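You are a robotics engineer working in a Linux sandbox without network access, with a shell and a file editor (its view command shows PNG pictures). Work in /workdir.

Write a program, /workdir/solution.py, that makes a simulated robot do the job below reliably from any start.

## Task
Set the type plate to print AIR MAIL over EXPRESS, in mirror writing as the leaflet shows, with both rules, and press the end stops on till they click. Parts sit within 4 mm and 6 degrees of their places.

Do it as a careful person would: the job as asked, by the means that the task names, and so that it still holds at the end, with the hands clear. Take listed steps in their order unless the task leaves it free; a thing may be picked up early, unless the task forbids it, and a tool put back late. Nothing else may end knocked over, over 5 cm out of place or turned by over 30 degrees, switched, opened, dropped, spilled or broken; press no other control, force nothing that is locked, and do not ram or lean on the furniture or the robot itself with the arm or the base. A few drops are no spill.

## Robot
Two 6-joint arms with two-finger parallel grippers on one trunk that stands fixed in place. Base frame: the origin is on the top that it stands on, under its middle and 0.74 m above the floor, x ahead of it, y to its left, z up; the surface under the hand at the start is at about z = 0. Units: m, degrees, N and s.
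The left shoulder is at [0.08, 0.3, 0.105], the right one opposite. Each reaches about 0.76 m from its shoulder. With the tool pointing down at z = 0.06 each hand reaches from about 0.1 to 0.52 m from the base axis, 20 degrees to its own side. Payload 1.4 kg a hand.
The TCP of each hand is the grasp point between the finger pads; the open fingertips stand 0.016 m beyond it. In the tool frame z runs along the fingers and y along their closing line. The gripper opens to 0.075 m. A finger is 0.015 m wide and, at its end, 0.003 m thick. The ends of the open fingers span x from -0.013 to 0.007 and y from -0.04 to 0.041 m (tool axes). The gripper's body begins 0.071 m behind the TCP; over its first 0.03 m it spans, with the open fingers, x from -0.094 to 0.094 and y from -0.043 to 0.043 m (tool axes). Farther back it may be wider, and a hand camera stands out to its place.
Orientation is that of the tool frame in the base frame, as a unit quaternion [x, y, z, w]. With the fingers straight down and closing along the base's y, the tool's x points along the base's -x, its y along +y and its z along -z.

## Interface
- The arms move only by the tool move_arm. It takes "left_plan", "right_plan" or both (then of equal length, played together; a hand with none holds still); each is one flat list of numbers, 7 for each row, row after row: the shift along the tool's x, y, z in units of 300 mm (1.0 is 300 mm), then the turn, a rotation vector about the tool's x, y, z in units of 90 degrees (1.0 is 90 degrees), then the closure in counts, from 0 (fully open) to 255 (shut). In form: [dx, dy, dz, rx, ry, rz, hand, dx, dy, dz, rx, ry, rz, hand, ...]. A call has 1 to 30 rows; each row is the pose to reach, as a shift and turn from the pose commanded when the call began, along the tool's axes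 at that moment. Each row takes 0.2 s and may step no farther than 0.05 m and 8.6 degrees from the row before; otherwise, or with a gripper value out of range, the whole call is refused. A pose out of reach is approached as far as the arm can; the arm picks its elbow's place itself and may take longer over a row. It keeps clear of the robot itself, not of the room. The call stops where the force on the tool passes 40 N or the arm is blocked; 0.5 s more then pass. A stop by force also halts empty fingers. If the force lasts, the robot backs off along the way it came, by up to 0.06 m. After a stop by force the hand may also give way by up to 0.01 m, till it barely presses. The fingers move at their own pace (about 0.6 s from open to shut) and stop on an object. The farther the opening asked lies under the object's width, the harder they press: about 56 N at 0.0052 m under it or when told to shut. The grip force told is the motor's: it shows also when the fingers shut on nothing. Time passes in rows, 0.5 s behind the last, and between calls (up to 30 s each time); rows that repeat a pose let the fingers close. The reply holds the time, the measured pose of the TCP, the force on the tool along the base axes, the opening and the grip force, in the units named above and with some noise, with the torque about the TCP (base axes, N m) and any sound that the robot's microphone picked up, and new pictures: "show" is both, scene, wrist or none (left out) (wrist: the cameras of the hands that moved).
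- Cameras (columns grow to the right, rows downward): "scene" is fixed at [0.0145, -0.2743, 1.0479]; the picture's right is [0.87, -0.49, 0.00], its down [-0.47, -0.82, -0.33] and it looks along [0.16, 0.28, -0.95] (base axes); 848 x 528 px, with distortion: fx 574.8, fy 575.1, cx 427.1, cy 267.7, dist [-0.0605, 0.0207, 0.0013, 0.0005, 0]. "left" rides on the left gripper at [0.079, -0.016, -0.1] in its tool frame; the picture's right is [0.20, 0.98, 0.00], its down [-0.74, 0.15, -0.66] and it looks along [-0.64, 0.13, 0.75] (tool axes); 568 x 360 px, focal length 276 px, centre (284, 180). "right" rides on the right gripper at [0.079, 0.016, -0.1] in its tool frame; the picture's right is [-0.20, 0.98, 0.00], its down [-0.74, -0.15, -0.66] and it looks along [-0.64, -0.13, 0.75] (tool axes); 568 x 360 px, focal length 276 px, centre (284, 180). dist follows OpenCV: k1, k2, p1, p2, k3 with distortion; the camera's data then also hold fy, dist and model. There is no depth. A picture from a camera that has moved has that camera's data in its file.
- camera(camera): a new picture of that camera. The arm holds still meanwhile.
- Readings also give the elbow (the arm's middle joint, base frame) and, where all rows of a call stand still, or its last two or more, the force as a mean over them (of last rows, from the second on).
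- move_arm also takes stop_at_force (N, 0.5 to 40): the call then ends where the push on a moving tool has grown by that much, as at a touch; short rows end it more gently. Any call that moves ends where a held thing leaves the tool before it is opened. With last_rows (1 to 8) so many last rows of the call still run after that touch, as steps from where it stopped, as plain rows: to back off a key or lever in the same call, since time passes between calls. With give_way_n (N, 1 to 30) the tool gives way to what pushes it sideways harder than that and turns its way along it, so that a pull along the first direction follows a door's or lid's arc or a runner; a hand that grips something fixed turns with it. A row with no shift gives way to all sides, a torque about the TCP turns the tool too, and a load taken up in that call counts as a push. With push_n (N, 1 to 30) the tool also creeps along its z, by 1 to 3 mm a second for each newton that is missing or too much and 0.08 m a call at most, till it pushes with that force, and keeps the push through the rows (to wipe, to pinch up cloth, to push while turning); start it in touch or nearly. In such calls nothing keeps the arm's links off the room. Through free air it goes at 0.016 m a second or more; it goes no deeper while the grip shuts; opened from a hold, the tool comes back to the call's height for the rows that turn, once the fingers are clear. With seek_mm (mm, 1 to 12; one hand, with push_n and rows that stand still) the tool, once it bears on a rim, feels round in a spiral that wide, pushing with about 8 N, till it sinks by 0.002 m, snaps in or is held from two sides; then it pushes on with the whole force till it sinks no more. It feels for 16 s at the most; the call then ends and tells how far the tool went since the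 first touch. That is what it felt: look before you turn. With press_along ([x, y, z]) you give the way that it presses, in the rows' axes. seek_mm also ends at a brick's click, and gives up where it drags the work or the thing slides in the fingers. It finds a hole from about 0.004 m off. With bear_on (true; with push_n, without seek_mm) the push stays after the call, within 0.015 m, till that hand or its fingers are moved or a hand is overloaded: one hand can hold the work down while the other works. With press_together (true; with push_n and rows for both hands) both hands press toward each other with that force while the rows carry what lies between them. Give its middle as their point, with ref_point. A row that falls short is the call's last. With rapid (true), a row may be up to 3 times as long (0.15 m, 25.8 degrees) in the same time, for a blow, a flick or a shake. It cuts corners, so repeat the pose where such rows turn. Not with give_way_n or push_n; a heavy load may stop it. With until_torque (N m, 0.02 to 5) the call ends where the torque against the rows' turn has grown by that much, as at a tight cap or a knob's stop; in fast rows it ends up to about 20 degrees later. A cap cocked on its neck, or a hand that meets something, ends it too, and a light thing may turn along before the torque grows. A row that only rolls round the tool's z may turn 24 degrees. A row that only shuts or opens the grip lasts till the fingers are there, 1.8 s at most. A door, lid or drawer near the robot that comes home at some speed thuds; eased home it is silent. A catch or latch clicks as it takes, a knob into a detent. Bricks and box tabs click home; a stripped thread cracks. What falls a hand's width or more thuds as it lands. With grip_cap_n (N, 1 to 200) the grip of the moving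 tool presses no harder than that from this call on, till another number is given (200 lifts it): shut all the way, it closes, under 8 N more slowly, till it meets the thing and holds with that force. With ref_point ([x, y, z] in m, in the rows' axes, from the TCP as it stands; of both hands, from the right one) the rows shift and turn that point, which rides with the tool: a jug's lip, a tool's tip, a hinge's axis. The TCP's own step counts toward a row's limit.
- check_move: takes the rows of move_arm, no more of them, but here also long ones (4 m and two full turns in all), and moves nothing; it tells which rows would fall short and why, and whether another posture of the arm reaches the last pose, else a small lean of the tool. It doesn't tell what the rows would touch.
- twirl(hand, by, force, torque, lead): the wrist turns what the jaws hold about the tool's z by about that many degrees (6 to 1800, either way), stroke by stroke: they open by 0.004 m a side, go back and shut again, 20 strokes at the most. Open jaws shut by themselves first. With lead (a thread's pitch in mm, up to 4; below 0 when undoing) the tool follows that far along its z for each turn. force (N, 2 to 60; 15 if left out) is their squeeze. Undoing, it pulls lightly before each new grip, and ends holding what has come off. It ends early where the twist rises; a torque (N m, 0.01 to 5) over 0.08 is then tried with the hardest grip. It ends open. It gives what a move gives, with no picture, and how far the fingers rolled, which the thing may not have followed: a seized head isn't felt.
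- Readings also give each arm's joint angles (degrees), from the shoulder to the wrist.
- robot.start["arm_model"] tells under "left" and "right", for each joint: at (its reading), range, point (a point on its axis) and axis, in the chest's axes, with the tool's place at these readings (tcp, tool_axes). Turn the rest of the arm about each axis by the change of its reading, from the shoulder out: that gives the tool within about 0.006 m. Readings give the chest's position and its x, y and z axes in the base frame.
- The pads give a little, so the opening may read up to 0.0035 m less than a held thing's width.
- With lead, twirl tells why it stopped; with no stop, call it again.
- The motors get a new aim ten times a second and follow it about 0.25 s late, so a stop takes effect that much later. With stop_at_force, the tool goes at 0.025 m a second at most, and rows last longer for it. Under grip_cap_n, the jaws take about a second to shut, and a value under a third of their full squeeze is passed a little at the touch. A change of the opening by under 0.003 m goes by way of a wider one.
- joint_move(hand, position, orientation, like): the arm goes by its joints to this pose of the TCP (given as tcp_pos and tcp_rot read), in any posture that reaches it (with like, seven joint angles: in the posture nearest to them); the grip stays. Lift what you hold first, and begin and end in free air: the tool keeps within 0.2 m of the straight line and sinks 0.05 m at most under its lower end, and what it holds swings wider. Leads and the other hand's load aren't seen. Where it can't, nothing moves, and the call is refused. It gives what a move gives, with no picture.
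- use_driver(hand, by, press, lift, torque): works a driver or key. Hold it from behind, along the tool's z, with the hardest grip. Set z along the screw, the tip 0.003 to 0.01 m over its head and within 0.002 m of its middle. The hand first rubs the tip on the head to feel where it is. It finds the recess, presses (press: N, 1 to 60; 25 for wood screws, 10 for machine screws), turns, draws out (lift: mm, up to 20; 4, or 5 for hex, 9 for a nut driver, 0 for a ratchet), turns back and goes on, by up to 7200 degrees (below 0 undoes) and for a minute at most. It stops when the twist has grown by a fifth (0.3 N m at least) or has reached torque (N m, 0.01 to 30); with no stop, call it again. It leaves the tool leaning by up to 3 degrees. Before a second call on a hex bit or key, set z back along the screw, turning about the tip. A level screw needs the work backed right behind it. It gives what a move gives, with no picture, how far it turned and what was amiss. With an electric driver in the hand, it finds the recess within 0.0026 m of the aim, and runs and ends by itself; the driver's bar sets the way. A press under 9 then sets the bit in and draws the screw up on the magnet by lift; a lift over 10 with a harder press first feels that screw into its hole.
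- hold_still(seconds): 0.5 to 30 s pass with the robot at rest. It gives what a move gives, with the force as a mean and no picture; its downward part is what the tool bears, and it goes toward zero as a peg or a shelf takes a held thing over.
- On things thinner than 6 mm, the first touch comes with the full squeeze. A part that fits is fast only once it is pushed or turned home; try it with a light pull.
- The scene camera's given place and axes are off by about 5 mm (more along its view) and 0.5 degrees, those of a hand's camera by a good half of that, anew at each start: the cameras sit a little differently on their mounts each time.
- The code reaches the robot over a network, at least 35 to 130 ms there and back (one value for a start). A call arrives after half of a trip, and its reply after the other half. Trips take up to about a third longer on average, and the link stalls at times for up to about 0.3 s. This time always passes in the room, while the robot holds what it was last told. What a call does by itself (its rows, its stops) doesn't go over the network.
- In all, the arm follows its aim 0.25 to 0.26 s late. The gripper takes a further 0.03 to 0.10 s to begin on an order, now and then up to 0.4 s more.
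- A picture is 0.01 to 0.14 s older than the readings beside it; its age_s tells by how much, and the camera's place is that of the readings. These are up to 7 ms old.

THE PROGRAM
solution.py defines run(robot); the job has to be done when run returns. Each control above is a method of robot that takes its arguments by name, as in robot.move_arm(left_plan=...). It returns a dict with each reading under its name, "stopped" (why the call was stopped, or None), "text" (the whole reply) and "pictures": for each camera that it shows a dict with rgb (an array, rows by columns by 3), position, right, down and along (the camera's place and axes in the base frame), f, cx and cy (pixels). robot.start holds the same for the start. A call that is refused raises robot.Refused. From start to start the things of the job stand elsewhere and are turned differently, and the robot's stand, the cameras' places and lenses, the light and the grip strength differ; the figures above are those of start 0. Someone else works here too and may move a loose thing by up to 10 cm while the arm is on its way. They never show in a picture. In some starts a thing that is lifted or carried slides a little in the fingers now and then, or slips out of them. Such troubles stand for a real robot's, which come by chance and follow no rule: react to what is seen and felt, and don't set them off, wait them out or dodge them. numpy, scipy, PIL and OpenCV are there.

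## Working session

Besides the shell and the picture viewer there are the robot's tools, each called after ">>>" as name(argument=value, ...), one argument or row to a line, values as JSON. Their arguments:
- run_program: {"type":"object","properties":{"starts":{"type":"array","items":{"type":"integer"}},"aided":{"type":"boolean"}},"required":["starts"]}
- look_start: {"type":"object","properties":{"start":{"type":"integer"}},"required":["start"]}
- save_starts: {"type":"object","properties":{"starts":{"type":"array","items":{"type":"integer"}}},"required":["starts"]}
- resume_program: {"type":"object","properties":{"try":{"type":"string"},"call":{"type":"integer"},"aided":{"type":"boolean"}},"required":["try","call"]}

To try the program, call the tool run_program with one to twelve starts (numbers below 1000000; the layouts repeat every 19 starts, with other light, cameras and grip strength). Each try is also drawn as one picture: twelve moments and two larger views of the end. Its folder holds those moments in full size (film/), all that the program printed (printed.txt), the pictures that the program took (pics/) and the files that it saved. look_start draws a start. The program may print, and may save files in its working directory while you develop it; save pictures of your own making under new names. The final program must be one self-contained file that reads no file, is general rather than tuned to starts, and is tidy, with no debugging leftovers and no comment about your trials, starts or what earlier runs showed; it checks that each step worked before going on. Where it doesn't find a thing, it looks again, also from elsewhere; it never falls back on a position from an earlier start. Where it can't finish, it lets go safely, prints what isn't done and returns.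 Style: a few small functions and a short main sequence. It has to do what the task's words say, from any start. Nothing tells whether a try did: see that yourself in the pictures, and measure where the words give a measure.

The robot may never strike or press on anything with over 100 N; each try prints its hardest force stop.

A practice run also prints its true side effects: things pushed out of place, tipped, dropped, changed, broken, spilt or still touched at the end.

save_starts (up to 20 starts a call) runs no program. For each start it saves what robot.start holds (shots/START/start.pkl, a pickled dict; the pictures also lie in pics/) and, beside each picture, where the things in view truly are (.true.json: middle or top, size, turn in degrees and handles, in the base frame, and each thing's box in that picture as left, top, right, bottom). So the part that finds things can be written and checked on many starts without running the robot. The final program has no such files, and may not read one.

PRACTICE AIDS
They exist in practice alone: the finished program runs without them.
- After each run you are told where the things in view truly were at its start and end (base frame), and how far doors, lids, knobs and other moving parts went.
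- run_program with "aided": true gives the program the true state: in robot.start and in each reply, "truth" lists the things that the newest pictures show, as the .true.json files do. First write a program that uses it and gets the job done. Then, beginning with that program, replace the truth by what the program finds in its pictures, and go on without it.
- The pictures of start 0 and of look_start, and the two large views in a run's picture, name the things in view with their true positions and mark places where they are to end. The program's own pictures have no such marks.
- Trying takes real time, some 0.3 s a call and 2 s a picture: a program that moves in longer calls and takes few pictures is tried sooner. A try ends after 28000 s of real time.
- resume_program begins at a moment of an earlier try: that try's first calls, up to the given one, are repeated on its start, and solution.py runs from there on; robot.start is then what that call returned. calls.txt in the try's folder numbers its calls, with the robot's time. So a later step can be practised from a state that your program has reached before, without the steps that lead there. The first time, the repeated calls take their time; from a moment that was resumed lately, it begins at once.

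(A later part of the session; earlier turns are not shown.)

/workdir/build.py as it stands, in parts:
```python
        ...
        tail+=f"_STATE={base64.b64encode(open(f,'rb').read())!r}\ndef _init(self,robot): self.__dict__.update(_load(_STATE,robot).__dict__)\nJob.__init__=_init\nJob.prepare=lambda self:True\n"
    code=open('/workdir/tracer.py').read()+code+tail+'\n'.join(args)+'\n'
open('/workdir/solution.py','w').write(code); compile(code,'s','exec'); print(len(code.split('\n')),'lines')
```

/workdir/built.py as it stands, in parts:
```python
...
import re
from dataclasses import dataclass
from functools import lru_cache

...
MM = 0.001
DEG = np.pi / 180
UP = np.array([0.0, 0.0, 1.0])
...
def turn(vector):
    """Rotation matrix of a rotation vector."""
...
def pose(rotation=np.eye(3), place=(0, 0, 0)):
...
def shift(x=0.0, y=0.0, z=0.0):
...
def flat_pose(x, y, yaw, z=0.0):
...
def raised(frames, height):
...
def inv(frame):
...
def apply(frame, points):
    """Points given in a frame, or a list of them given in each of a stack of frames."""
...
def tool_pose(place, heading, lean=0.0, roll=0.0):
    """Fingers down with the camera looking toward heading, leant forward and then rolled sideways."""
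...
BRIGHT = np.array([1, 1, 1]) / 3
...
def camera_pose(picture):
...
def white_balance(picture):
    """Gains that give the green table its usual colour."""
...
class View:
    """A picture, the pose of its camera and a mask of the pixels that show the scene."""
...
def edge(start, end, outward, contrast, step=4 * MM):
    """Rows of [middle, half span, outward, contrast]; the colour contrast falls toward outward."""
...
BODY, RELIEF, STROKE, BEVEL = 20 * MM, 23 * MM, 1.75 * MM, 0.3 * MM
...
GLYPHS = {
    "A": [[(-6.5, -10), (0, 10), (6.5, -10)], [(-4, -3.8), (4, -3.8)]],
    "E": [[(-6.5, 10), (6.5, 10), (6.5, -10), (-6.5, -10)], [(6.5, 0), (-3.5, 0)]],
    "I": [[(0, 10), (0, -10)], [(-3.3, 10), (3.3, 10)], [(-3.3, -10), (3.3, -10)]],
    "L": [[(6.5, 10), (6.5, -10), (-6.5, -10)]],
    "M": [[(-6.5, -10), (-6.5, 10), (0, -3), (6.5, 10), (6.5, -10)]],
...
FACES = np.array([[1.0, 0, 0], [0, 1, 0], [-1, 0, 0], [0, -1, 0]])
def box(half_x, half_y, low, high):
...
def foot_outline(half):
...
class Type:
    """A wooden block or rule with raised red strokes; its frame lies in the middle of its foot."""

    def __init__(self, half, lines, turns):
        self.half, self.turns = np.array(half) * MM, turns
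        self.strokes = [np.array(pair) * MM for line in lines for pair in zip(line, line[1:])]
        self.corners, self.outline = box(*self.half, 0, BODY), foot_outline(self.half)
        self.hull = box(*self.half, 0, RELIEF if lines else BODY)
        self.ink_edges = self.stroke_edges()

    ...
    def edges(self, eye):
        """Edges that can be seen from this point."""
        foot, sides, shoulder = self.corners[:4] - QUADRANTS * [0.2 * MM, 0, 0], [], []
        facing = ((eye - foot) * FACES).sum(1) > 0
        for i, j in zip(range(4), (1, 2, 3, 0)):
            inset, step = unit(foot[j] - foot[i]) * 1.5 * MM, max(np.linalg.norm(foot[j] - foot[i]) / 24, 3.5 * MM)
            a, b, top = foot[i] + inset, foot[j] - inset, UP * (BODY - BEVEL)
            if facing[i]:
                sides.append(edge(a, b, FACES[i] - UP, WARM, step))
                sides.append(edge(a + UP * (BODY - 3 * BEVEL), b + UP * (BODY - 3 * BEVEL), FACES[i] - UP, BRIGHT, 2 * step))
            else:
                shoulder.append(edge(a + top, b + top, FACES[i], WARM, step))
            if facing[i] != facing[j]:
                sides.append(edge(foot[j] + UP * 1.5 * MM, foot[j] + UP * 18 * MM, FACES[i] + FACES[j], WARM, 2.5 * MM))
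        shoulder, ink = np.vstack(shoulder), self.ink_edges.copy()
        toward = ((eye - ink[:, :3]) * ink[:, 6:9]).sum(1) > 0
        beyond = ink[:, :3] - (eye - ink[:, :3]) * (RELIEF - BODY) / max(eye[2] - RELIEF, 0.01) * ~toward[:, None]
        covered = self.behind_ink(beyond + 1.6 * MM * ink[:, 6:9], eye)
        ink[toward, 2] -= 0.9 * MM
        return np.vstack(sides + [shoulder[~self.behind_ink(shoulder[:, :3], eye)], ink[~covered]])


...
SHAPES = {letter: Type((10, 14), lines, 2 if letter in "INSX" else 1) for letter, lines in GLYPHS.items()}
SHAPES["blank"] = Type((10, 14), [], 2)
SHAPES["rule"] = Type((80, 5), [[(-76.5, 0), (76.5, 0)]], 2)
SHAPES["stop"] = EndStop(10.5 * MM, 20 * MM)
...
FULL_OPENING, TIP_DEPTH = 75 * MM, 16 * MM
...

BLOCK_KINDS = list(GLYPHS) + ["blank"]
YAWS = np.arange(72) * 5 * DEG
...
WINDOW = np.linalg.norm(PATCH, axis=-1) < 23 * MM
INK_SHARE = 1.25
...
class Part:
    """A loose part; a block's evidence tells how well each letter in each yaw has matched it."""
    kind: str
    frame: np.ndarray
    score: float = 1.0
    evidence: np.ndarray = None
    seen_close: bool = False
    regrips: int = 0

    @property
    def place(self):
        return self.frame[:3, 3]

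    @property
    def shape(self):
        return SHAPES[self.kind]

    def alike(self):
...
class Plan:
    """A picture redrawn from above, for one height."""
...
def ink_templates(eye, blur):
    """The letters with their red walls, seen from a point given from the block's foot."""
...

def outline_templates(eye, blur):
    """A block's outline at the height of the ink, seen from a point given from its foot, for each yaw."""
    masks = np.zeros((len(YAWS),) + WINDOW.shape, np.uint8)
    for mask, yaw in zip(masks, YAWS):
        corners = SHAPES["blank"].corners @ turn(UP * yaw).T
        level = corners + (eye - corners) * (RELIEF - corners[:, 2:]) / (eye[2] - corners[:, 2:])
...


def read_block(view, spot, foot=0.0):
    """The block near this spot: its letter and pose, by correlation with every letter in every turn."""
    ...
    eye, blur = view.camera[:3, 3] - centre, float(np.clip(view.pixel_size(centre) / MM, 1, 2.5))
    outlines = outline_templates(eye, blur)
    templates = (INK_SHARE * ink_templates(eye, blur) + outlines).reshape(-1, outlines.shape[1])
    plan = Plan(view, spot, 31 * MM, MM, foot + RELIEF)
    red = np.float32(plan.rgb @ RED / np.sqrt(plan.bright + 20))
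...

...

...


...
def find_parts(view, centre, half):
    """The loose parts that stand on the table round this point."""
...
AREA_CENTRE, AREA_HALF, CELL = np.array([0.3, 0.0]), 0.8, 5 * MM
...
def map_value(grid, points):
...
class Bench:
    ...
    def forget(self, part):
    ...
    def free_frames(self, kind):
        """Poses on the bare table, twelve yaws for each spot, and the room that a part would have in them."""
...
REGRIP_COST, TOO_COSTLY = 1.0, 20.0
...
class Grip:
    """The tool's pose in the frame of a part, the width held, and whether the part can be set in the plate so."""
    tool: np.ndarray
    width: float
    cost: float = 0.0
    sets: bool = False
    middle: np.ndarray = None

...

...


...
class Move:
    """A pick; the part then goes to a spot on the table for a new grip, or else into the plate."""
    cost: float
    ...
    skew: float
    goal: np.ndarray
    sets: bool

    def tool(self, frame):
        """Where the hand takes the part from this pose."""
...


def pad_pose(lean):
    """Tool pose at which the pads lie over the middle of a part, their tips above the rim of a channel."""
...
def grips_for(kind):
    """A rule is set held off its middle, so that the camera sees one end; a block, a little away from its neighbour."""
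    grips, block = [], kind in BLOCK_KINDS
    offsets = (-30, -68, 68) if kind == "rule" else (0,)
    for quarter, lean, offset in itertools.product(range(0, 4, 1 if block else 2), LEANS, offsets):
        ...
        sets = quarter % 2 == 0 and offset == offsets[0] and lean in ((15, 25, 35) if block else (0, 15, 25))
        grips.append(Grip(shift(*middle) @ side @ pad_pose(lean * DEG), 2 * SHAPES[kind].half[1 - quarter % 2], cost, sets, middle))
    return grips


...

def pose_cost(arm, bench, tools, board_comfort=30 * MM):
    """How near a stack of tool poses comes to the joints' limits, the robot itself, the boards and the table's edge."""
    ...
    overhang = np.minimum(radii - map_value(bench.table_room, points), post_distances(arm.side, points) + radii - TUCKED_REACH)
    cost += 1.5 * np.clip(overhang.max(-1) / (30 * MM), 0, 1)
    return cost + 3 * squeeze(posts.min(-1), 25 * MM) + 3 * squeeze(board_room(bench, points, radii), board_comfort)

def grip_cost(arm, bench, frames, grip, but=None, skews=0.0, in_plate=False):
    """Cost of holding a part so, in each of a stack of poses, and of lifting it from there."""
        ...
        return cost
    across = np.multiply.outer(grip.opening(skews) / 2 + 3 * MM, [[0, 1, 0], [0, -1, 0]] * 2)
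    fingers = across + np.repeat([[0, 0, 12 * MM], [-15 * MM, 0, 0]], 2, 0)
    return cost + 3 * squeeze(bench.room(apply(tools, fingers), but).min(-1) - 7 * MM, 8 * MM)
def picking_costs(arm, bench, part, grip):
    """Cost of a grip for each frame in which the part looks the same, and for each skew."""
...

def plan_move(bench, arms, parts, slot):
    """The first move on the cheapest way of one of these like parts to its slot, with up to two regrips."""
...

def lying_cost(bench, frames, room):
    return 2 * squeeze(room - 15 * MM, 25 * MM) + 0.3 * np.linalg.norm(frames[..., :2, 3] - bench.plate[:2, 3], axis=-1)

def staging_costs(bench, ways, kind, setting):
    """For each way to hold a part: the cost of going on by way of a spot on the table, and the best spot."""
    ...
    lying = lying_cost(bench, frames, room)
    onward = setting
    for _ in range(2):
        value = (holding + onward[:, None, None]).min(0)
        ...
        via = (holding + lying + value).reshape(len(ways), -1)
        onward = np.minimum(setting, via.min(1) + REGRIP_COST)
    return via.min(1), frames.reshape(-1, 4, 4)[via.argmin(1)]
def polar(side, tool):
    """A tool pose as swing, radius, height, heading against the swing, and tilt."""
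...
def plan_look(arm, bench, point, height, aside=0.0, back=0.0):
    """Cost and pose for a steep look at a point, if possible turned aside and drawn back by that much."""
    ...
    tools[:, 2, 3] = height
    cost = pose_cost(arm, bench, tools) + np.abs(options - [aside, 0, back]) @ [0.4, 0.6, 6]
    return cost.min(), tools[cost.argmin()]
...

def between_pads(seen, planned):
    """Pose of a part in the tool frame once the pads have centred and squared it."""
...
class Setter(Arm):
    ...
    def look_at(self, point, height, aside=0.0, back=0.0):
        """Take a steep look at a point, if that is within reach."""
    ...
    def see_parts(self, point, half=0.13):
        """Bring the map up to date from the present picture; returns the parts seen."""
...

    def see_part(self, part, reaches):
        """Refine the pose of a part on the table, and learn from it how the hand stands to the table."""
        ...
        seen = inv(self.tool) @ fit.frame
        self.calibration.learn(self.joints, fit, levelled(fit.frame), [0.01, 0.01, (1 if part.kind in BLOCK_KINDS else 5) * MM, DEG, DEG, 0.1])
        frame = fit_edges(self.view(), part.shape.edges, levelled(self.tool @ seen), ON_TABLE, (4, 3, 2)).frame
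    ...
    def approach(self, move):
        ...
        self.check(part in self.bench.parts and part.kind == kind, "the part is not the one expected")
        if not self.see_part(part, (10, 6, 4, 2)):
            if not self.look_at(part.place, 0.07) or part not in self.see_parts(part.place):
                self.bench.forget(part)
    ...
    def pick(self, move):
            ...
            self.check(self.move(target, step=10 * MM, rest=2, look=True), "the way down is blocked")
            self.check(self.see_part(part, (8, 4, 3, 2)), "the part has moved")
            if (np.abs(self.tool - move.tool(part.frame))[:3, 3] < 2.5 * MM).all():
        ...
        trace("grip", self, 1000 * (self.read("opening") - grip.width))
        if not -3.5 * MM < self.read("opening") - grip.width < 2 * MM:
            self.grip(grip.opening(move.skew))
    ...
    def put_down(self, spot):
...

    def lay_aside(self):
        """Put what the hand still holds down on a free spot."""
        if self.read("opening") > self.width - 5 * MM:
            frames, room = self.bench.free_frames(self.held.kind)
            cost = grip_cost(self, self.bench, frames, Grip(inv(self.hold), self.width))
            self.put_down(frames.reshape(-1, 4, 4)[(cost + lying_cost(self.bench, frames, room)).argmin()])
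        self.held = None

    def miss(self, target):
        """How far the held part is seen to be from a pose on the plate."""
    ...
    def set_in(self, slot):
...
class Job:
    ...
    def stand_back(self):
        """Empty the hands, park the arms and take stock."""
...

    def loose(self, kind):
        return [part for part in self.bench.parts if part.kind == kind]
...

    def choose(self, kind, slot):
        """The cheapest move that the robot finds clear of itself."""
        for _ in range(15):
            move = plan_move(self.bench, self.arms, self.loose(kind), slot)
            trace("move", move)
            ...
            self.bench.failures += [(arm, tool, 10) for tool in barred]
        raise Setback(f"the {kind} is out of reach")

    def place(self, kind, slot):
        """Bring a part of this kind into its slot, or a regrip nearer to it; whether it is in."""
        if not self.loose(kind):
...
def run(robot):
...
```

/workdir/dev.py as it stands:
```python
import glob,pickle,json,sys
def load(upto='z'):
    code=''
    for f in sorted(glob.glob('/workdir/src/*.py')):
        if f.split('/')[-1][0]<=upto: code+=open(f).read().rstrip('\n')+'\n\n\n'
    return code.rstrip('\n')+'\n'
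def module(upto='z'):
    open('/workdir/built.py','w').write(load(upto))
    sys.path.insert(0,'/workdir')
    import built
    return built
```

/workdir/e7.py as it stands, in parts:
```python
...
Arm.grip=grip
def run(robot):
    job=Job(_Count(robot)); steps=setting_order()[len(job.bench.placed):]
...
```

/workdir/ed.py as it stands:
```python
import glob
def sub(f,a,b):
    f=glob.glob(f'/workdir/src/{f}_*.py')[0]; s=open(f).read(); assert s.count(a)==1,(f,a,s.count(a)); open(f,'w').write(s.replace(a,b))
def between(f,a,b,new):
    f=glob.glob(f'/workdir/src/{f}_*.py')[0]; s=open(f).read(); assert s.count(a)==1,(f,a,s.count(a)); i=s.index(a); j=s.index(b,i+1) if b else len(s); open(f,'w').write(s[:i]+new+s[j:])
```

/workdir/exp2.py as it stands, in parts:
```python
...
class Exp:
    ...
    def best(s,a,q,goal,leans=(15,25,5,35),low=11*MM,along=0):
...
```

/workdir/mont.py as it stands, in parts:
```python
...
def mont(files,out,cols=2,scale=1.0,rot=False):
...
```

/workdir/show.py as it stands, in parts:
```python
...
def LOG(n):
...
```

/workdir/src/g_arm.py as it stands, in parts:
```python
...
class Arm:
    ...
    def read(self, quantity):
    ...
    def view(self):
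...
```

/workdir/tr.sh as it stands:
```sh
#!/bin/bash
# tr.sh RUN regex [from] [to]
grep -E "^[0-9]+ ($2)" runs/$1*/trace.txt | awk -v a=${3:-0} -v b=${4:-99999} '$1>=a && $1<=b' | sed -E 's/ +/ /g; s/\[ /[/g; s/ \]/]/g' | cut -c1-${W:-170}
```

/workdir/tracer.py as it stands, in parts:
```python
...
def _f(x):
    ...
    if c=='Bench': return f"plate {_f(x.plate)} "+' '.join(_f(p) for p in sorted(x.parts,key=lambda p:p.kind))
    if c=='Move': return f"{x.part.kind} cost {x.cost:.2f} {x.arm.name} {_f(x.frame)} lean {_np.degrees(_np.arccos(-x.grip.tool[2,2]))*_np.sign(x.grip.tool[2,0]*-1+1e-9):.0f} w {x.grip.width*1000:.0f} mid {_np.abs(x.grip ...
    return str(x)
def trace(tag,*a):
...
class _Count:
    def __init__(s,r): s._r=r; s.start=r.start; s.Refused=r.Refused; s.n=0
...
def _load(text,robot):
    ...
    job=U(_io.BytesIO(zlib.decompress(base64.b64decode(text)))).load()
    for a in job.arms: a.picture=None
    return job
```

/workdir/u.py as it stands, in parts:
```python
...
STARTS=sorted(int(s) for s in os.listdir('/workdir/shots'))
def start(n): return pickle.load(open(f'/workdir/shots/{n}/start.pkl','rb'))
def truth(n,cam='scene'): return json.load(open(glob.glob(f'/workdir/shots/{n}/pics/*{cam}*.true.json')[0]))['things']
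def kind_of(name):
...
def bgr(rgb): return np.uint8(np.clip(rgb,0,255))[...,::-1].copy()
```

```bash
cd /workdir && cat runs/036_start6/texts.txt | cut -c1-300; W=150 ./tr.sh 036_start6 "." | cut -c1-200; ls runs/036_start6 runs/036_start6/pics; grep -B6 -A3 "held thing left" runs/030_start4/texts.txt | cut -c1-260
```

```text
1 #1 check_move every row is in reach
2 #1 check_move every row is in reach
3 #1 move_arm time_s: 87.3 | right joints allow a turn about the tool's z of: [70.0, -170.0]
4 #1 move_arm time_s: 90.2 | right joints allow a turn about the tool's z of: [50.0, -180.0]
5 #2 move_arm time_s: 92.3 | right joints allow a turn about the tool's z of: [50.0, -180.0]
6 #3 move_arm time_s: 93.8 | right joints allow a turn about the tool's z of: [60.0, -180.0]
7 #5 move_arm time_s: 96.2 | right joints allow a turn about the tool's z of: [60.0, -180.0]
8 #6 move_arm time_s: 98.0 | right joints allow a turn about the tool's z of: [60.0, -180.0]
9 #7 move_arm time_s: 98.9 | right joints allow a turn about the tool's z of: [60.0, -180.0] | stopped in row 2 (right hand): the held thing left the tool; the commanded pose is now the measured one
10 #8 joint_move time_s: 99.7
11 #8 camera taken
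12 #9 move_arm time_s: 103.2 | right joints allow a turn about the tool's z of: [130.0, -130.0]
13 #9 move_arm time_s: 107.1 | right joints allow a turn about the tool's z of: [130.0, -120.0]
14 #9 camera taken
0 move I cost 0.01 right (0.405,-0.060,-25) lean 15 w 28 mid 3 skew 0 spot None
1 part R t=90.2 I(0.406,-0.059,-25) 51 0.94 [-0.5 -0.4 0.2 -0.1 -0.1 0.6]
2 part R t=92.3 I(0.405,-0.059,-24) 47 0.87 [-1. -0.5 -0.2 0.1 -0.1 0.6]
3 part R t=93.8 I(0.404,-0.059,-24) 48 0.89 [0. -0.2 0.1 -0. -0.5 -0.]
4 grasp R t=93.8 [-0.1 0. -1.5 0. 0. 0.]
5 grip R t=96.2 -0.30
6 held R t=98.0 [0, 0, 0, 0, 0, 0, 0] 0.00 [0. 0. 0. 0. 0. 0.]
7 stopped R t=98.9 stopped in row 2 (right hand): the held thing left the tool; the commanded pose is now the measured one [1.8, 1.3, 0.6]
8 survey plate (0.404,-0.233,-45) A(0.489,-0.051,135) E(0.213,-0.244,-10) E(0.606,-0.200,-35) I(0.599,-0.367,165) L(0.148,-0.117,-65) M(0.530,-0.191,1
9 survey plate (0.404,-0.233,-45) A(0.489,-0.051,135) E(0.213,-0.244,-10) E(0.606,-0.200,-35) I(0.599,-0.367,165) L(0.148,-0.116,-65) M(0.530,-0.192,1
runs/036_start6:
calls.txt
film
film.png
log.pkl
pics
printed.txt
solution.py
state_0000_I.z
texts.txt
trace.txt

runs/036_start6/pics:
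054_right.json
054_right.png
058_right.json
058_right.png
060_right.json
060_right.png
061_right.json
061_right.png
064_right.json
064_right.png
065_right.json
065_right.png
067_scene.json
067_scene.png
071_scene.json
071_scene.png
372 #514 move_arm time_s: 749.8 | right joints allow a turn about the tool's z of: [170.0, -70.0]
373 #515 move_arm time_s: 751.6 | right joints allow a turn about the tool's z of: [170.0, -70.0]
374 #516 move_arm time_s: 753.2 | right joints allow a turn about the tool's z of: [170.0, -70.0]
375 #517 move_arm time_s: 754.4 | right joints allow a turn about the tool's z of: [170.0, -70.0]
376 #519 move_arm time_s: 755.8 | right joints allow a turn about the tool's z of: [170.0, -70.0]
377 #520 move_arm time_s: 757.3 | right joints allow a turn about the tool's z of: [170.0, -70.0]
378 #521 move_arm time_s: 759.8 | right joints allow a turn about the tool's z of: [160.0, -80.0] | stopped in row 10 (right hand): the held thing left the tool; the commanded pose is now the measured one
379 #523 joint_move time_s: 760.5
380 #523 camera taken
381 #524 move_arm time_s: 763.2 | right joints allow a turn about the tool's z of: [120.0, -130.0]
```

```bash
cd /workdir && python3 - <<'E'
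from show import *
d='runs/036_start6/pics/'
ims=[cv2.imread(d+f) for f in ('061_right.png','064_right.png','065_right.png','071_scene.png')]
ims[-1]=cv2.resize(ims[-1],(568,360))
mont(ims,'v/m.png',2)
E
cat runs/036_start6/calls.txt | cut -c1-200 | tail -16
```

```text
39 84.1 s move_arm
40 85.5 s move_arm
41 86.2 s check_move
42 86.3 s check_move
43 87.3 s move_arm
44 90.2 s move_arm
45 92.3 s move_arm
46 93.8 s move_arm
47 96.2 s move_arm
48 98.0 s move_arm
49 98.9 s move_arm
50 99.7 s joint_move
51 99.8 s camera
52 103.2 s move_arm
53 107.1 s move_arm
54 107.2 s camera
```

View /workdir/v/m.png

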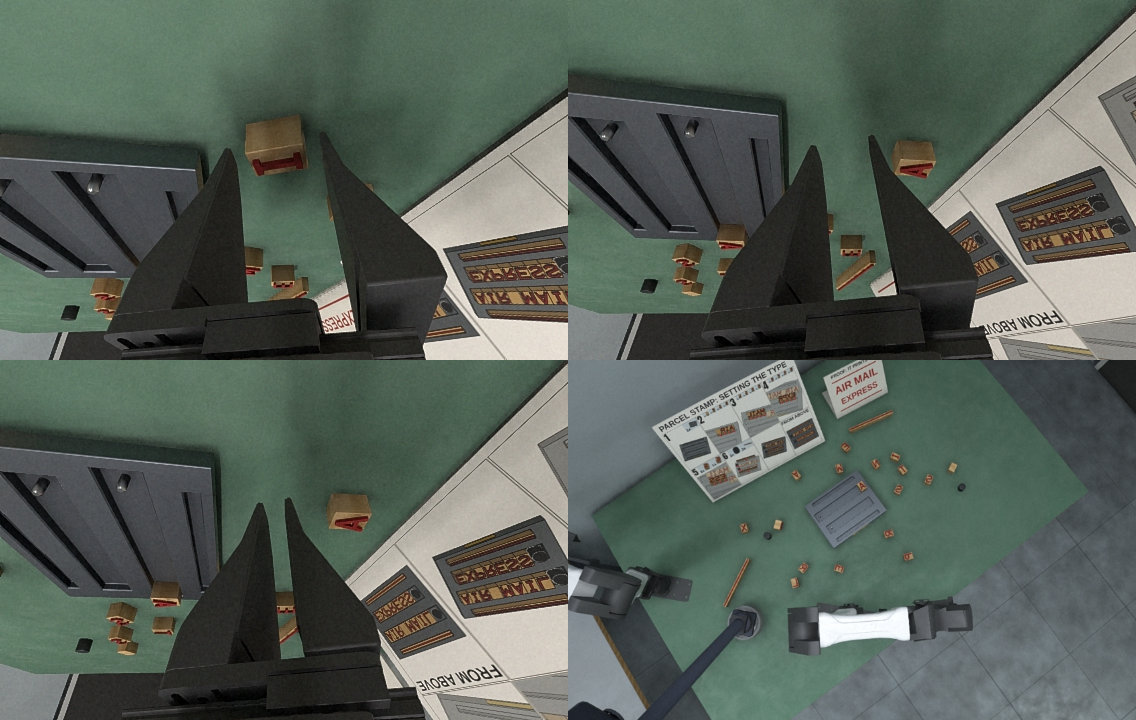

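```bash
cd /workdir && cat t58.py | head -40; grep -E "stopped" runs/035_start6/trace.txt | cut -c1-100; python3 - <<'E'
from show import *
L=LOG('035_start6')
for e in L:
    if e['tag']=='stopped': print(e['n'],e['h'],e['tool'][:3,3],polar(1,e['tool'])/[DEG,1,1,DEG,DEG,DEG,DEG])
import tracer_stub
E
```

```text
from show import *
ims=[]
for n in map(int,sys.argv[1:]):
    class R: pass
    r=R(); r.start=start(n); j=Job(r); b=j.bench; m=r.start['pictures']['scene']; v=View(m,camera_pose(m),white_balance(m))
    p=Plan(v,AREA_CENTRE,AREA_HALF,CELL,0.); im=bgr(p.rgb)
    for g,c in ((b.table_room,(0,255,255)),(b.tall_room,(0,0,255))): cv2.drawContours(im,cv2.findContours(np.uint8(g<0),1,1)[0],-1,c,1)
    px=lambda q: tuple(np.int32((q[:2]-p.origin)/p.step).tolist()); tp=truth(n)[0]; out=[]
    for a in j.arms:
        sw=parking_swing(a,b); a.joints=inverse(a.side,tucked_pose(a.side,sw)); c,goal=plan_look(a,b,np.array(tp['centre']),.11,0,.04); t=time.time(); path=plan_path(a,b,goal)
        out.append(f"park {sw/DEG:.0f} look {c:.1f} n {len(path)} max {pose_cost(a,b,path).max():.1f} room {board_room(b,*arm_balls(a.side,path,inverse(a.side,path))).min()*1000:.0f} {time.time()-t:.2f}s")
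        for T in path: cv2.circle(im,px(T[:3,3]),1,(255,0,0),-1)
    print(n,*out,sep=' | ')
    im=cv2.rotate(im[::-1].copy(),cv2.ROTATE_90_COUNTERCLOCKWISE)[:290]; cv2.putText(im,str(n),(5,15),0,.5,(0,255,255)); ims.append(im)
mont(ims,'v/m.png',5)
51 stopped R t=98.1 stopped in row 1 (right hand): the held thing left the tool; the commanded pose 
256 stopped L t=629.8 stopped in row 13 (left hand): the force on the tool passed its limit at 40 N 
266 stopped L t=1223.8 stopped in row 13 (left hand): the force on the tool passed its limit at 40 N
270 stopped L t=1418.2 stopped in row 15 (left hand): the force on the tool passed its limit at 40 N
51 right [ 0.4  -0.06  0.08] [-46.7    0.49   0.08  23.05  -0.28 -15.09  -0.  ]
256 left [0.35 0.41 0.09] [ 21.49   0.31   0.09  -0.11   0.05 -28.95  -0.  ]
266 left [0.35 0.41 0.1 ] [ 21.17   0.31   0.1    0.25   0.07 -28.93  -0.  ]
270 left [0.39 0.39 0.09] [ 15.99   0.34   0.09   0.39  -0.15 -43.55  -0.  ]Traceback (most recent call last):
  File "<stdin>", line 5, in <module>
ModuleNotFoundError: No module named 'tracer_stub'
```

```bash
cd /workdir && cat > ld.py <<'E'
from show import *
import io,zlib
def state(run,call):
    f=glob.glob(f'/workdir/runs/{run}*/state_{int(call):04d}*')[0]
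    class U(pickle.Unpickler):
        def persistent_load(s,k): return None if k in('robot','None') else getattr(built,k)
    return U(io.BytesIO(zlib.decompress(open(f,'rb').read()))).load()
def mapim(b,m):
    v=View(m,camera_pose(m),white_balance(m)); p=Plan(v,AREA_CENTRE,AREA_HALF,CELL,0.); im=bgr(p.rgb)
    for g,c in ((b.table_room,(0,255,255)),(b.tall_room,(0,0,255))): cv2.drawContours(im,cv2.findContours(np.uint8(g<0),1,1)[0],-1,c,1)
    return im,lambda q: tuple(np.int32((np.asarray(q)[:2]-p.origin)/p.step).tolist())
def upright(im,S=2): return cv2.resize(cv2.rotate(im[::-1].copy(),cv2.ROTATE_90_COUNTERCLOCKWISE),None,fx=S,fy=S)
def loadpic(f):
    m=json.load(open(f[:-4]+'.json')); m['rgb']=cv2.imread(f)[...,::-1].copy(); return m
E
ls runs/035_start6/*.z | tail -12 | xargs -n1 basename | tr '\n' ' '; python3 - <<'E'
from ld import *
c=sorted(glob.glob('runs/035_start6/*_I.z'))[2].split('_')[-2]; j=state('035_start6',c); b=j.bench
im,px=mapim(b,loadpic(sorted(glob.glob('runs/035_start6/pics/*scene.png'))[-1]))
for q in ((.35,.41),(.39,.39)): cv2.circle(im,px(q),3,(255,0,0),-1); print(map_value(b.table_room,np.array(q)))
cv2.imwrite('v/m.png',upright(im))
E
```

```text
state_0206_A.z state_0220_A.z state_0241_I.z state_0304_I.z state_0363_I.z state_0422_I.z state_0479_I.z state_0536_I.z state_0595_I.z state_0654_I.z state_0713_I.z state_0772_I.z 0.06946221994724902
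0.05408326913195984
```

View /workdir/v/m.png

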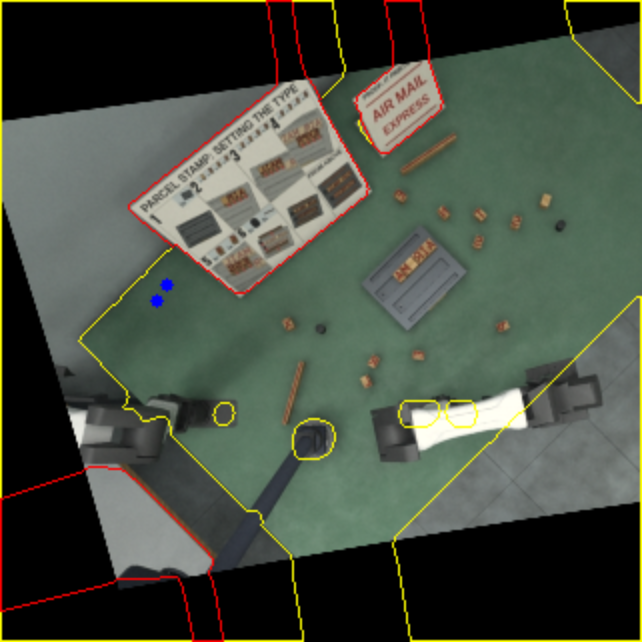

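```bash
cd /workdir && python3 - <<'E'
from ed import *
sub('a','from dataclasses import dataclass\n','from dataclasses import dataclass, field\n')
# shapes
sub('d','''    def __init__(self, half, lines, turns):
        self.half, self.turns = np.array(half) * MM, turns
''','''    def __init__(self, half, lines, turns, height=BODY):
        self.half, self.height, self.turns = np.array(half) * MM, height, turns
''')
sub('d','''        self.corners, self.outline = box(*self.half, 0, BODY), foot_outline(self.half)
        self.hull = box(*self.half, 0, RELIEF if lines else BODY)
''','''        self.corners, self.outline = box(*self.half, 0, height), foot_outline(self.half)
        self.hull = box(*self.half, 0, RELIEF if lines else height)
''')
sub('d','''            a, b, top = foot[i] + inset, foot[j] - inset, UP * (BODY - BEVEL)
''','''            a, b, top = foot[i] + inset, foot[j] - inset, UP * (self.height - BEVEL)
''')
sub('d','''edge(a + UP * (BODY - 3 * BEVEL), b + UP * (BODY - 3 * BEVEL), FACES[i] - UP, BRIGHT, 2 * step))''','''edge(a + top - UP * 2 * BEVEL, b + top - UP * 2 * BEVEL, FACES[i] - UP, BRIGHT, 2 * step))''')
sub('d','''foot[j] + UP * 18 * MM, FACES[i]''','''foot[j] + top - UP * 1.7 * MM, FACES[i]''')
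sub('d','''SHAPES["rule"] =''','''# A toppled block has its letter on the side toward -x.
TOPPLED = {"on side": Type((10, 14), [], 1), "on end": Type((10, 10), [], 1, 28 * MM)}
SHAPES.update(TOPPLED)
SHAPES["rule"] =''')
# finding
sub('e','''BLOCK_KINDS = list(GLYPHS) + ["blank"]''','''BLOCK_KINDS = [*GLYPHS, "blank", *TOPPLED]''')
sub('e','''    regrips: int = 0
''','''    regrips: int = 0
    since: int = field(default_factory=itertools.count().__next__)
''')
between('e','def outline_templates(','def read_block(','''def body_templates(kind, eye, blur):
    """A block's outline at the height of the ink, seen from a point given from its foot, for each yaw."""
    shape, images = SHAPES[kind], np.zeros((len(YAWS),) + WINDOW.shape, np.float32)
    layers = [(shape.corners, 1)]
    if kind in TOPPLED:
        layers.append((box(1.5 * MM, shape.half[1] - 2.5 * MM, 2.5 * MM, shape.height - 2.5 * MM) - [11.5 * MM, 0, 0], 1.8))
    for image, yaw in zip(images, YAWS):
        for corners, shade in layers[::1 if (eye @ turn(UP * yaw))[0] < -10 * MM else -1]:
            corners = corners @ turn(UP * yaw).T
            level = corners + (eye - corners) * (RELIEF - corners[:, 2:]) / (eye[2] - corners[:, 2:])
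            cv2.fillConvexPoly(image, cv2.convexHull(np.int32((level[:, :2] * 0.97 / MM + 24) * 8)), shade, shift=3)
    return ndimage.gaussian_filter(images, (0, blur, blur))[:, WINDOW]


''')
sub('e','''    outlines = outline_templates(eye, blur)
    templates = (INK_SHARE * ink_templates(eye, blur) + outlines).reshape(-1, outlines.shape[1])
''','''    bodies = {kind: body_templates(kind, eye, blur) for kind in ("blank", *TOPPLED)}
    templates = np.vstack(INK_SHARE * ink_templates(eye, blur) + [bodies.get(kind, bodies["blank"]) for kind in BLOCK_KINDS])
''')
# planning
sub('i','''    """The tool's pose in the frame of a part, the width held, and whether the part can be set in the plate so."""''','''    """The tool's pose in the frame of a part, the width held, and whether it serves to set the part or to roll it."""''')
sub('i','''    sets: bool = False
    middle: np.ndarray = None''','''    use: str = None
    middle: np.ndarray = None''')
sub('i','''    """A pick; the part then goes to a spot on the table for a new grip, or else into the plate."""''','''    """A pick; the part is then set in the plate, rolled over, or put on the table for a new grip."""''')
sub('i','''    goal: np.ndarray
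    sets: bool
''','''    goal: np.ndarray
    use: str
    toppled: bool
''')
sub('i','''        grips.append(Grip(shift(*middle) @ side @ pad_pose(lean * DEG), 2 * SHAPES[kind].half[1 - quarter % 2], cost, sets, middle))
    return grips
''','''        tool = shift(*middle) @ side @ pad_pose(lean * DEG)
        grips.append(Grip(tool, 2 * shape.half[1 - quarter % 2], cost, "set" if sets else None, middle))
    for heading, lean in ROLLING_GRIPS * block:
        tool = tool_pose(UP * shape.height / 2, heading * DEG, lean * DEG) @ shift(-1 * MM, 0, -14 * MM)
        grips.append(Grip(tool, 2 * shape.half[1], 0.4, "roll", np.zeros(3)))
    return grips


def tipped(kind):
    """Pose of a part that has been rolled forward so far that it falls on its next face."""
    frame = pose(turn((0, ROLL, 0)))
    return raised(frame, -apply(frame, SHAPES[kind].corners)[:, 2].min())
''')
sub('i','''    grips, block = [], kind in BLOCK_KINDS
''','''    grips, shape, block = [], SHAPES[kind], kind in BLOCK_KINDS
''')
sub('i','''SKEWS =''','''ROLL, ROLLING_GRIPS = 72 * DEG, [(0, 42), (0, 50), (180, -30), (180, -22)]
SKEWS =''')
sub('i','''def pose_cost(arm, bench, tools, board_comfort=30 * MM):''','''def pose_cost(arm, bench, tools, board_comfort=30 * MM, edge_cost=1.5):''')
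sub('i','''    cost += 1.5 * np.clip(overhang''','''    cost += edge_cost * np.clip(overhang''')
sub('i','''    cost = pose_cost(arm, bench, tools) + np.abs(options''','''    cost = pose_cost(arm, bench, tools, edge_cost=9) + np.abs(options''')
sub('i','''[[0, 1, 0], [0, -1, 0]] * 2)
    fingers = across + np.repeat([[0, 0, 12 * MM], [-15 * MM, 0, 0]], 2, 0)''','''[[0, 1, 0], [0, -1, 0]] * 3)
    fingers = across + np.repeat([[0, 0, 12], [-15, 0, 0], [-35, 0, -20]], 2, 0) * MM''')
between('i','def plan_move(','def lying_cost(','''def last_move(bench, arm, grip, kind, slot):
    """Cost and goal of the move that sets a part in its slot or, if it has none, rolls it over on the table."""
    if grip.use != ("roll" if slot is None else "set"):
        return np.inf, None
    if slot is not None:
        return grip_cost(arm, bench, bench.plate @ slot[None], grip, in_plate=True)[0], bench.plate @ slot
    frames, room = bench.free_frames(kind)
    goals = frames @ shift(-10 * MM) @ tipped(kind)
    cost = grip_cost(arm, bench, goals, grip) + lying_cost(bench, frames, room)
    return cost.min(), goals.reshape(-1, 4, 4)[cost.argmin()]


def plan_move(bench, arms, parts, slot):
    """The first move on the cheapest way of one of these like parts to its last move, with up to two regrips."""
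    kind = parts[0].kind
    ways = [(arm, grip) for arm in arms for grip in grips_for(kind)]
    ending, goals = zip(*[last_move(bench, arm, grip, kind, slot) for arm, grip in ways])
    ending = np.array(ending)
    picking = [np.array([picking_costs(arm, bench, part, grip) for arm, grip in ways]) for part in parts]
    staging, spots = np.full(len(ways), np.inf), [None] * len(ways)
    if min((costs[..., 0].min(1) + ending).min() for costs in picking) > ending.min() + REGRIP_COST:
        staging, spots = staging_costs(bench, ways, kind, ending)
    moves = []
    for part, costs in zip(parts, picking):
        regrip = staging + REGRIP_COST * (1 + part.regrips)
        total = costs + regrip[:, None, None]
        total[..., 0] = costs[..., 0] + np.minimum(ending, regrip)[:, None]
        way, alike, skew = np.unravel_index(total.argmin(), total.shape)
        arm, grip = ways[way]
        goal, use = (goals[way], grip.use) if skew == 0 and ending[way] <= regrip[way] else (spots[way], None)
        moves.append(Move(total.min(), arm, part, part.alike()[alike], grip, SKEWS[skew], goal, use, slot is None))
    return min(moves, key=lambda move: move.cost)


''')
sub('i','def staging_costs(bench, ways, kind, setting):','def staging_costs(bench, ways, kind, ending):')
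sub('i','    onward = setting\n','    onward = ending\n')
sub('i','np.minimum(setting, via.min(1)','np.minimum(ending, via.min(1)')
# hand
sub('j','''        if not self.see_part(part, (10, 6, 4, 2)):''','''        if not self.see_part(part, (10, 6, 4, 2)) and not move.toppled:''')
sub('j','''self.see_part(part, (8, 4, 3, 2)), "the''','''self.see_part(part, (8, 4, 3, 2)) or move.toppled, "the''')
sub('j','''- grip.width < 2 * MM:''','''- grip.width < (5 if move.toppled else 2) * MM:''')
sub('j','''(1 if part.kind in BLOCK_KINDS else 5) * MM''','''(1 if part.kind in GLYPHS else 5) * MM''')
sub('j','''    def lay_aside(self):
        """Put what the hand still holds down on a free spot."""
''','''    def roll_over(self, spot):
        """Put the held part down on an edge, so that it falls on its next face, and see what shows then."""
        part = self.held
        self.put_down(spot)
        self.bench.forget(part)
        self.inspect(spot[:3, 3] * [1, 1, 0])

    def lay_aside(self):
        """Put what the hand still holds down on a free spot."""
''')
sub('j','''.argmin()])
        self.held = None
''','''.argmin()])
        self.held = None
        self.grip(FULL_OPENING)
''')
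sub('j','''    def see_part(self, part, reaches):''','''    def inspect(self, point, aside=0.0):
        """Look at the table round this point from near by; returns the parts seen."""
        return self.see_parts(point, 0.2) if self.look_at(point, 0.07, aside) else []

    def see_part(self, part, reaches):''')
sub('j','''            if not self.look_at(part.place, 0.07) or part not in self.see_parts(part.place):''','''            if part not in self.inspect(part.place):''')
sub('j','''def between_pads(''','''class Hopeless(Exception):
    """A step cannot be done."""


def between_pads(''')
# job
between('k','    def loose(self, kind):','    def choose(','''    def candidates(self, kind):
        """Loose parts of this kind, or else the toppled block that is likeliest to be one; and whether they are upright.

        A letter that lies face down looks like the blank, which is the one that has been there longest.
        """
        parts = sorted(self.bench.parts, key=lambda part: part.since)
        blanks = [part for part in parts if part.kind == "blank"]
        blank = blanks[:all(part.kind != "blank" for part in self.bench.placed)]
        upright = blank if kind == "blank" else [part for part in parts if part.kind == kind]
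        if upright or kind not in BLOCK_KINDS:
            return upright, True
        return [part for part in parts if part.seen_close and part.kind in ("blank", *TOPPLED) and part not in blank][-1:], False

    def search(self, kind, aside):
        """Look for a part of this kind with the fixed camera, then with the hands: at doubtful blocks, then everywhere."""
        self.stand_back()
        blocks = [part for part in self.bench.parts if kind in BLOCK_KINDS and part.kind in BLOCK_KINDS]
        likely = [BLOCK_KINDS.index(other) for other in (kind, "blank", *TOPPLED) if blocks]
        blocks.sort(key=lambda part: -part.evidence[likely].max() / part.evidence.max())
        grid = np.mgrid[0.14:0.7:0.13, -0.52:0.53:0.13, 0:1].reshape(3, -1).T
        grid = sorted(grid[map_value(self.bench.table_room, grid) > 0], key=lambda point: np.linalg.norm(point - self.bench.plate[:3, 3]))
        for point in [part.place for part in blocks if aside or not part.seen_close] + grid:
            if self.candidates(kind)[0]:
                return
            arm = min(self.arms, key=lambda arm: plan_look(arm, self.bench, point, 0.07, aside)[0])
            self.use(arm).inspect(point, aside)

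    def find(self, kind):
        for aside in (0, 50 * DEG, -50 * DEG):
            if not self.candidates(kind)[0]:
                self.search(kind, aside)
            if self.candidates(kind)[0]:
                return self.candidates(kind)
        raise Hopeless(f"no {kind} is found")

''')
sub('k','''    def choose(self, kind, slot):''','''    def choose(self, parts, slot):''')
sub('k','''plan_move(self.bench, self.arms, self.loose(kind), slot)''','''plan_move(self.bench, self.arms, parts, slot)''')
sub('k','''f"the {kind} is out of reach"''','''"the part is out of reach"''')
between('k','        """Bring a part of this kind into its slot','def run(robot):','''        """Bring a part of this kind into its slot, or one move nearer to it; whether it is in."""
        parts, upright = self.find(kind)
        move, failures = self.choose(parts, slot if upright else None), self.bench.failures
        failures.append((move.arm, move.tool(move.frame), 2))
        move.arm.pick(move)
        failures[-1] = (move.arm, move.goal @ move.grip.tool, 2)
        if move.use == "set":
            move.arm.set_in(slot)
        elif move.use == "roll":
            move.arm.roll_over(move.goal)
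        else:
            move.arm.put_down(move.goal)
        failures.pop()
        return move.use == "set"

    def persist(self, step, *arguments):
        """Repeat a step till it is done, standing back after each setback; False if that leads nowhere."""
        troubled = False
        for _ in range(24):
            try:
                if troubled:
                    troubled = not self.stand_back()
                if step(*arguments):
                    return True
            except (Setback, self.robot.Refused) as trouble:
                print(f"Setback: {trouble}.")
                trace("setback", trouble)
                troubled = True
            except Hopeless as trouble:
                print(f"Giving up: {trouble}.")
                break
        return False


''')
s=open('tracer.py').read().replace("spot {None if x.sets else _f(x.goal)}","{x.use} spot {None if x.use=='set' else _f(x.goal)}"); open('tracer.py','w').write(s)
E
ls t*.py | tr '\n' ' '; grep -l "read_block\|find_parts\|find_blocks" t*.py; cat t20.py | head -30
```

```text
t1.py t10.py t11.py t12.py t13.py t14.py t15.py t16.py t17.py t18.py t19.py t2.py t20.py t21.py t22.py t23.py t24.py t25.py t26.py t27.py t28.py t29.py t3.py t30.py t31.py t32.py t33.py t34.py t35.py t36.py t37.py t38.py t4.py t40.py t41.py t42.py t43.py t44.py t45.py t46.py t47.py t5.py t50.py t51.py t52.py t53.py t54.py t55.py t56.py t57.py t58.py t6.py t7.py t8.py t9.py tracer.py t14.py
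t15.py
t16.py
t17.py
t22.py
from show import *
from scipy.optimize import minimize
R=pickle.load(open('runs/011_start0/res.pkl','rb'))
T=np.array([x[0] for x in R]); bad=np.array(['every row' not in x[1] and 'another posture' not in x[1] for x in R]); root=arm_root(-1); Q=inverse(-1,T)
S=np.array([[.085,.016,-.105],[-.04,.06,-.085],[-.04,-.06,-.085],[-.09,0,-.2],[0,0,0]])
def gaps(p):
    S2=S.copy(); S2[0]=p[12:15]; W=np.einsum('nij,kj->nki',T[:,:3,:3],S2)+T[:,None,:3,3]; r=np.array([p[0],p[1],p[1],p[2],p[3]])
    own=np.hypot(np.hypot(*(W-root).T[:2]).T,np.maximum(W[...,2]-p[4],0))-r
    post=np.hypot(W[...,0]-p[5]-p[6]*W[...,2],W[...,1])-r-p[7]
    sh=root+np.c_[np.cos(Q[:,0]),np.sin(Q[:,0]),0*Q[:,0]]*.02; d=np.c_[np.cos(Q[:,0])*np.sin(Q[:,1]),np.sin(Q[:,0])*np.sin(Q[:,1]),np.cos(Q[:,1])]
    rel=W-sh[:,None]; t=np.clip((rel*d[:,None]).sum(2),0,.264); up=np.linalg.norm(rel-t[...,None]*d[:,None],axis=2)-r-p[8]
    return np.c_[own,post,up]
gap=lambda p:gaps(p).min(1)
p0=np.array([.08,.08,.09,.07,.12,0,-.1,0,0,0,0,0,.085,.016,-.105])
f=lambda p:np.logaddexp(0,np.where(bad,1,-1)*gap(p)/.003).sum()+(((p-p0)/np.r_[[.03]*6,.2,[.03]*5,[.01]*3])**2).sum()
p=minimize(f,p0,method='Powell').x; g=gap(p); print(p*1e3,bad.sum(),(bad&(g>0)).sum(),(~bad&(g<0)).sum(),np.sort(g[bad])[-25:]*1e3,np.sort(g[~bad])[:12]*1e3); print(np.bincount(gaps(p)[bad].argmin(1)))
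for i in np.flatnonzero(bad&(g>.008))[:12]: print(T[i][:3,3],Q[i]/DEG,g[i].round(3),R[i][1][78:120])
```

```bash
cd /workdir && python3 - <<'E'
s=open('tracer.py').read()
s=s.replace("    for a in job.arms: a.picture=None\n","    for a in job.arms: a.picture=None\n    for i,p in enumerate(sorted(job.bench.parts,key=lambda p:getattr(p,'since',0))): p.since=i-1000\n")
open('tracer.py','w').write(s)
E
cat > t60.py <<'E'
from show import *
tot=bad=miss=0
for n in STARTS:
    class R: pass
    r=R(); r.start=start(n); j=Job(r); out=[]
    for t in truth(n):
        k=kind_of(t['name'])
        if k not in BLOCK_KINDS: continue
        P=[p for p in j.bench.parts if np.linalg.norm(p.place[:2]-t['centre'][:2])<.03]; tot+=1
        if not P: miss+=1
        elif P[0].kind!=k: bad+=1; out.append(f'{k}->{P[0].kind}')
    if out: print(n,*out,end='; ')
print(tot,bad,miss)
E
time python3 t60.py
```

```text
1 P->on side; 2 P->L; 19 A->X; 33 E->T; 37 R->P; 56 X->A; 482 6 50
real	0m44.970s
user	0m44.062s
sys	0m1.217s
```

```bash
cd /workdir && cat > e8.py <<'E'
def topple(job,part,how):
    b=job.bench; best=None
    for arm in job.arms:
        for q in ((1,3) if how=='end' else (0,2)):
            for heading,lean in ROLLING_GRIPS:
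                Q=flat_pose(0,0,q*np.pi/2)
                g=Grip(Q@tool_pose(UP*.01,heading*DEG,lean*DEG)@shift(-MM,0,-14*MM),.02 if how=='end' else .028,0,'roll',np.zeros(3))
                T=pose(turn((0,ROLL,0)))@inv(Q); T=raised(T,-apply(T,part.shape.corners)[:,2].min())
                frames,room=b.free_frames(part.kind); goals=frames@shift(-.01)@T
                c=grip_cost(arm,b,goals,g)+lying_cost(b,frames,room)+2*np.linalg.norm(frames[...,:2,3]-part.place[:2],axis=-1)
                tot=c.min()+grip_cost(arm,b,part.frame[None],g,part)[0]
                if how=='on' and q: continue
                if best is None or tot<best.cost: best=Move(tot,arm,part,part.frame,g,0,goals.reshape(-1,4,4)[c.argmin()],'roll',True)
    trace('move',best); arm=job.use(best.arm); arm.pick(best); arm.roll_over(best.goal)
    at=best.goal[:3,3]*[1,1,0]
    near=lambda: [p for p in b.parts if np.linalg.norm(p.place-at)<.04]
    print(how,part.kind,'cost %.1f'%best.cost,'goal',_f(best.goal),'->',*[_f(p)+' %.2f'%p.score for p in near()])
    trace('toppled',arm,best.goal)
    for aside in (50*DEG,-50*DEG):
        if arm.look_at(at,.07,aside):
            trace('toppled',arm,best.goal); print('   ',*[_f(p)+' %.2f'%p.score for p in find_parts(arm.view(),at,.06) if np.linalg.norm(p.place-at)<.04])
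    return near()[0] if near() else None
_prep=Job.prepare
def prep(job):
    _prep(job)
    for kind,hows in PLAN:
        part=min([p for p in job.bench.parts if p.kind==kind],key=lambda p:np.linalg.norm(p.place-job.bench.plate[:3,3]))
        try:
            for how in hows:
                if part: part=topple(job,part,how)
        except Setback as e: print(kind,e); job.stand_back()
    job.stand_back()
    raise Hopeless('x')
Job.prepare=prep
E
python3 build.py "PLAN=[('A',['side']),('I',['side','on']),('M',['end']),('L',['side','on']),('E',['side']),('X',['end']),('P',['side','on']),('I',['side']),('S',['side'])]" "$(cat e8.py)"
```

```text
1885 lines
```

>>> run_program(
  starts=[0],
)

```text
start 0: the program ran to its end; ended at 478 s after 198 calls; force stops 0; side effects: none; picture: runs/037_start0/film.png
truly, at the start (base frame, m): type plate middle [0.31, 0.0, 0.011], turned -90.0 degrees; letter a type block middle [0.433, 0.103, 0.012], turned -48.0 degrees; letter i type block middle [0.332, -0.412, 0.012], turned 22.0 degrees; letter r type block middle [0.269, 0.234, 0.012], turned -133.0 degrees; blank type block middle [0.427, -0.328, 0.01], turned 73.0 degrees; letter m type block middle [0.19, 0.047, 0.012], turned 34.0 degrees; letter a type block middle [0.419, 0.274, 0.012], turned -14.0 degrees; letter i type block middle [0.467, 0.351, 0.012], turned -58.0 degrees; letter l type block middle [0.232, 0.163, 0.012], turned -139.0 degrees; letter e type block middle [0.382, -0.359, 0.012], turned -10.0 degrees; letter x type block middle [0.453, 0.017, 0.012], turned 150.0 degrees; letter p type block middle [0.173, -0.117, 0.012], turned 129.0 degrees; letter r type block middle [0.255, 0.359, 0.012], turned -62.0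 degrees; letter e type block middle [0.501, -0.072, 0.012], turned 25.0 degrees; letter s type block middle [0.225, -0.23, 0.012], turned 123.0 degrees; letter s type block middle [0.397, -0.23, 0.012], turned 25.0 degrees
truly, at the end (base frame, m): type plate middle [0.31, 0.0, 0.011], turned -90.0 degrees; letter a type block middle [0.484, 0.216, 0.01], turned 60.0 degrees; letter i type block middle [0.332, -0.412, 0.012], turned 22.0 degrees; letter r type block middle [0.268, 0.235, 0.012], turned -133.0 degrees; blank type block middle [0.427, -0.328, 0.01], turned 73.0 degrees; letter m type block middle [0.129, -0.004, 0.014], turned 120.0 degrees; letter a type block middle [0.419, 0.274, 0.012], turned -14.0 degrees; letter i type block middle [0.397, 0.354, 0.01], turned 28.0 degrees; letter l type block middle [0.168, 0.217, 0.012], turned -119.0 degrees; letter e type block middle [0.382, -0.359, 0.012], turned -10.0 degrees; letter x type block middle [0.437, -0.049, 0.014], turned -120.0 degrees; letter p type block middle [0.171, -0.117, 0.012], turned 129.0 degrees; letter r type block middle [0.255, 0.359, 0.012], turned -62.0 degrees; letter e type block middle [0.348, -0.273, 0.01], turned -60.0 degrees; letter s type block middle [0.257, -0.27, 0.01], turned 120.0 degrees; letter s type block middle [0.397, -0.23, 0.012], turned 25.0 degrees
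side A cost 0.9 goal (0.485,0.234,-120) -> on side(0.477,0.224,60) 0.91
    on side(0.477,0.222,55) 0.94
    blank(0.477,0.227,65) 0.97
side I cost 0.3 goal (0.390,0.370,90) -> on side(0.390,0.358,90) 0.95
    on side(0.390,0.359,90) 0.94
    blank(0.390,0.357,90) 0.98
on on side cost 0.2 goal (0.350,0.324,-120) -> I(0.342,0.310,70) 0.95
    I(0.342,0.310,70) 0.96
    I(0.342,0.309,70) 0.96
end M cost 0.2 goal (0.111,-0.005,120) -> on side(0.119,-0.010,-155) 0.95
    on end(0.122,0.000,-145) 0.94
    on end(0.121,-0.000,-150) 0.96
side L cost 0.2 goal (0.175,0.135,0) -> on side(0.163,0.135,-5) 0.89
    on side(0.164,0.136,0) 0.84
    on side(0.162,0.135,0) 0.93
on on side cost 0.3 goal (0.170,0.234,-120) -> L(0.163,0.223,-120) 0.95
    L(0.163,0.223,-120) 0.95
    L(0.163,0.222,-120) 0.97
side E cost 0.6 goal (0.350,-0.279,120) -> on side(0.343,-0.270,-60) 0.94
    on side(0.343,-0.269,-60) 0.92
    on side(0.342,-0.269,-60) 0.94
end X cost 0.9 goal (0.444,-0.050,-120) -> on end(0.433,-0.045,-35) 0.93
    on end(0.434,-0.043,-30) 0.94
    on end(0.432,-0.042,-30) 0.92
P the hand does not get to the part
side I cost 0.2 goal (0.399,0.365,-150) -> on side(0.393,0.361,30) 0.91
    on side(0.392,0.362,30) 0.93
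    on side(0.393,0.360,25) 0.94
side S cost 0.2 goal (0.260,-0.279,-60) -> on side(0.252,-0.266,-60) 0.92
    on side(0.253,-0.267,-60) 0.93
    on side(0.252,-0.267,-60) 0.93
Giving up: x.
Not set: A, I, R, blank, M, A, I, L, E, X, P, R, E, S, S, rule, rule, stop, stop
```

```bash
cd /workdir && sed -i "s/if how=='on' and q: continue/if (how=='on' and q) or (how=='down' and not q): continue/; s/    raise Hopeless('x')/    return True/; s/for aside in (50\*DEG,-50\*DEG):/for aside in ():/" e8.py && python3 build.py "PLAN=[('A',['side']),('I',['side','down']),('M',['end']),('L',['side','down']),('E',['side','down']),('X',['end']),('I',['side']),('S',['side']),('blank',['end']),('A',['side','down'])]" "$(cat e8.py)"
```

```text
1885 lines
```

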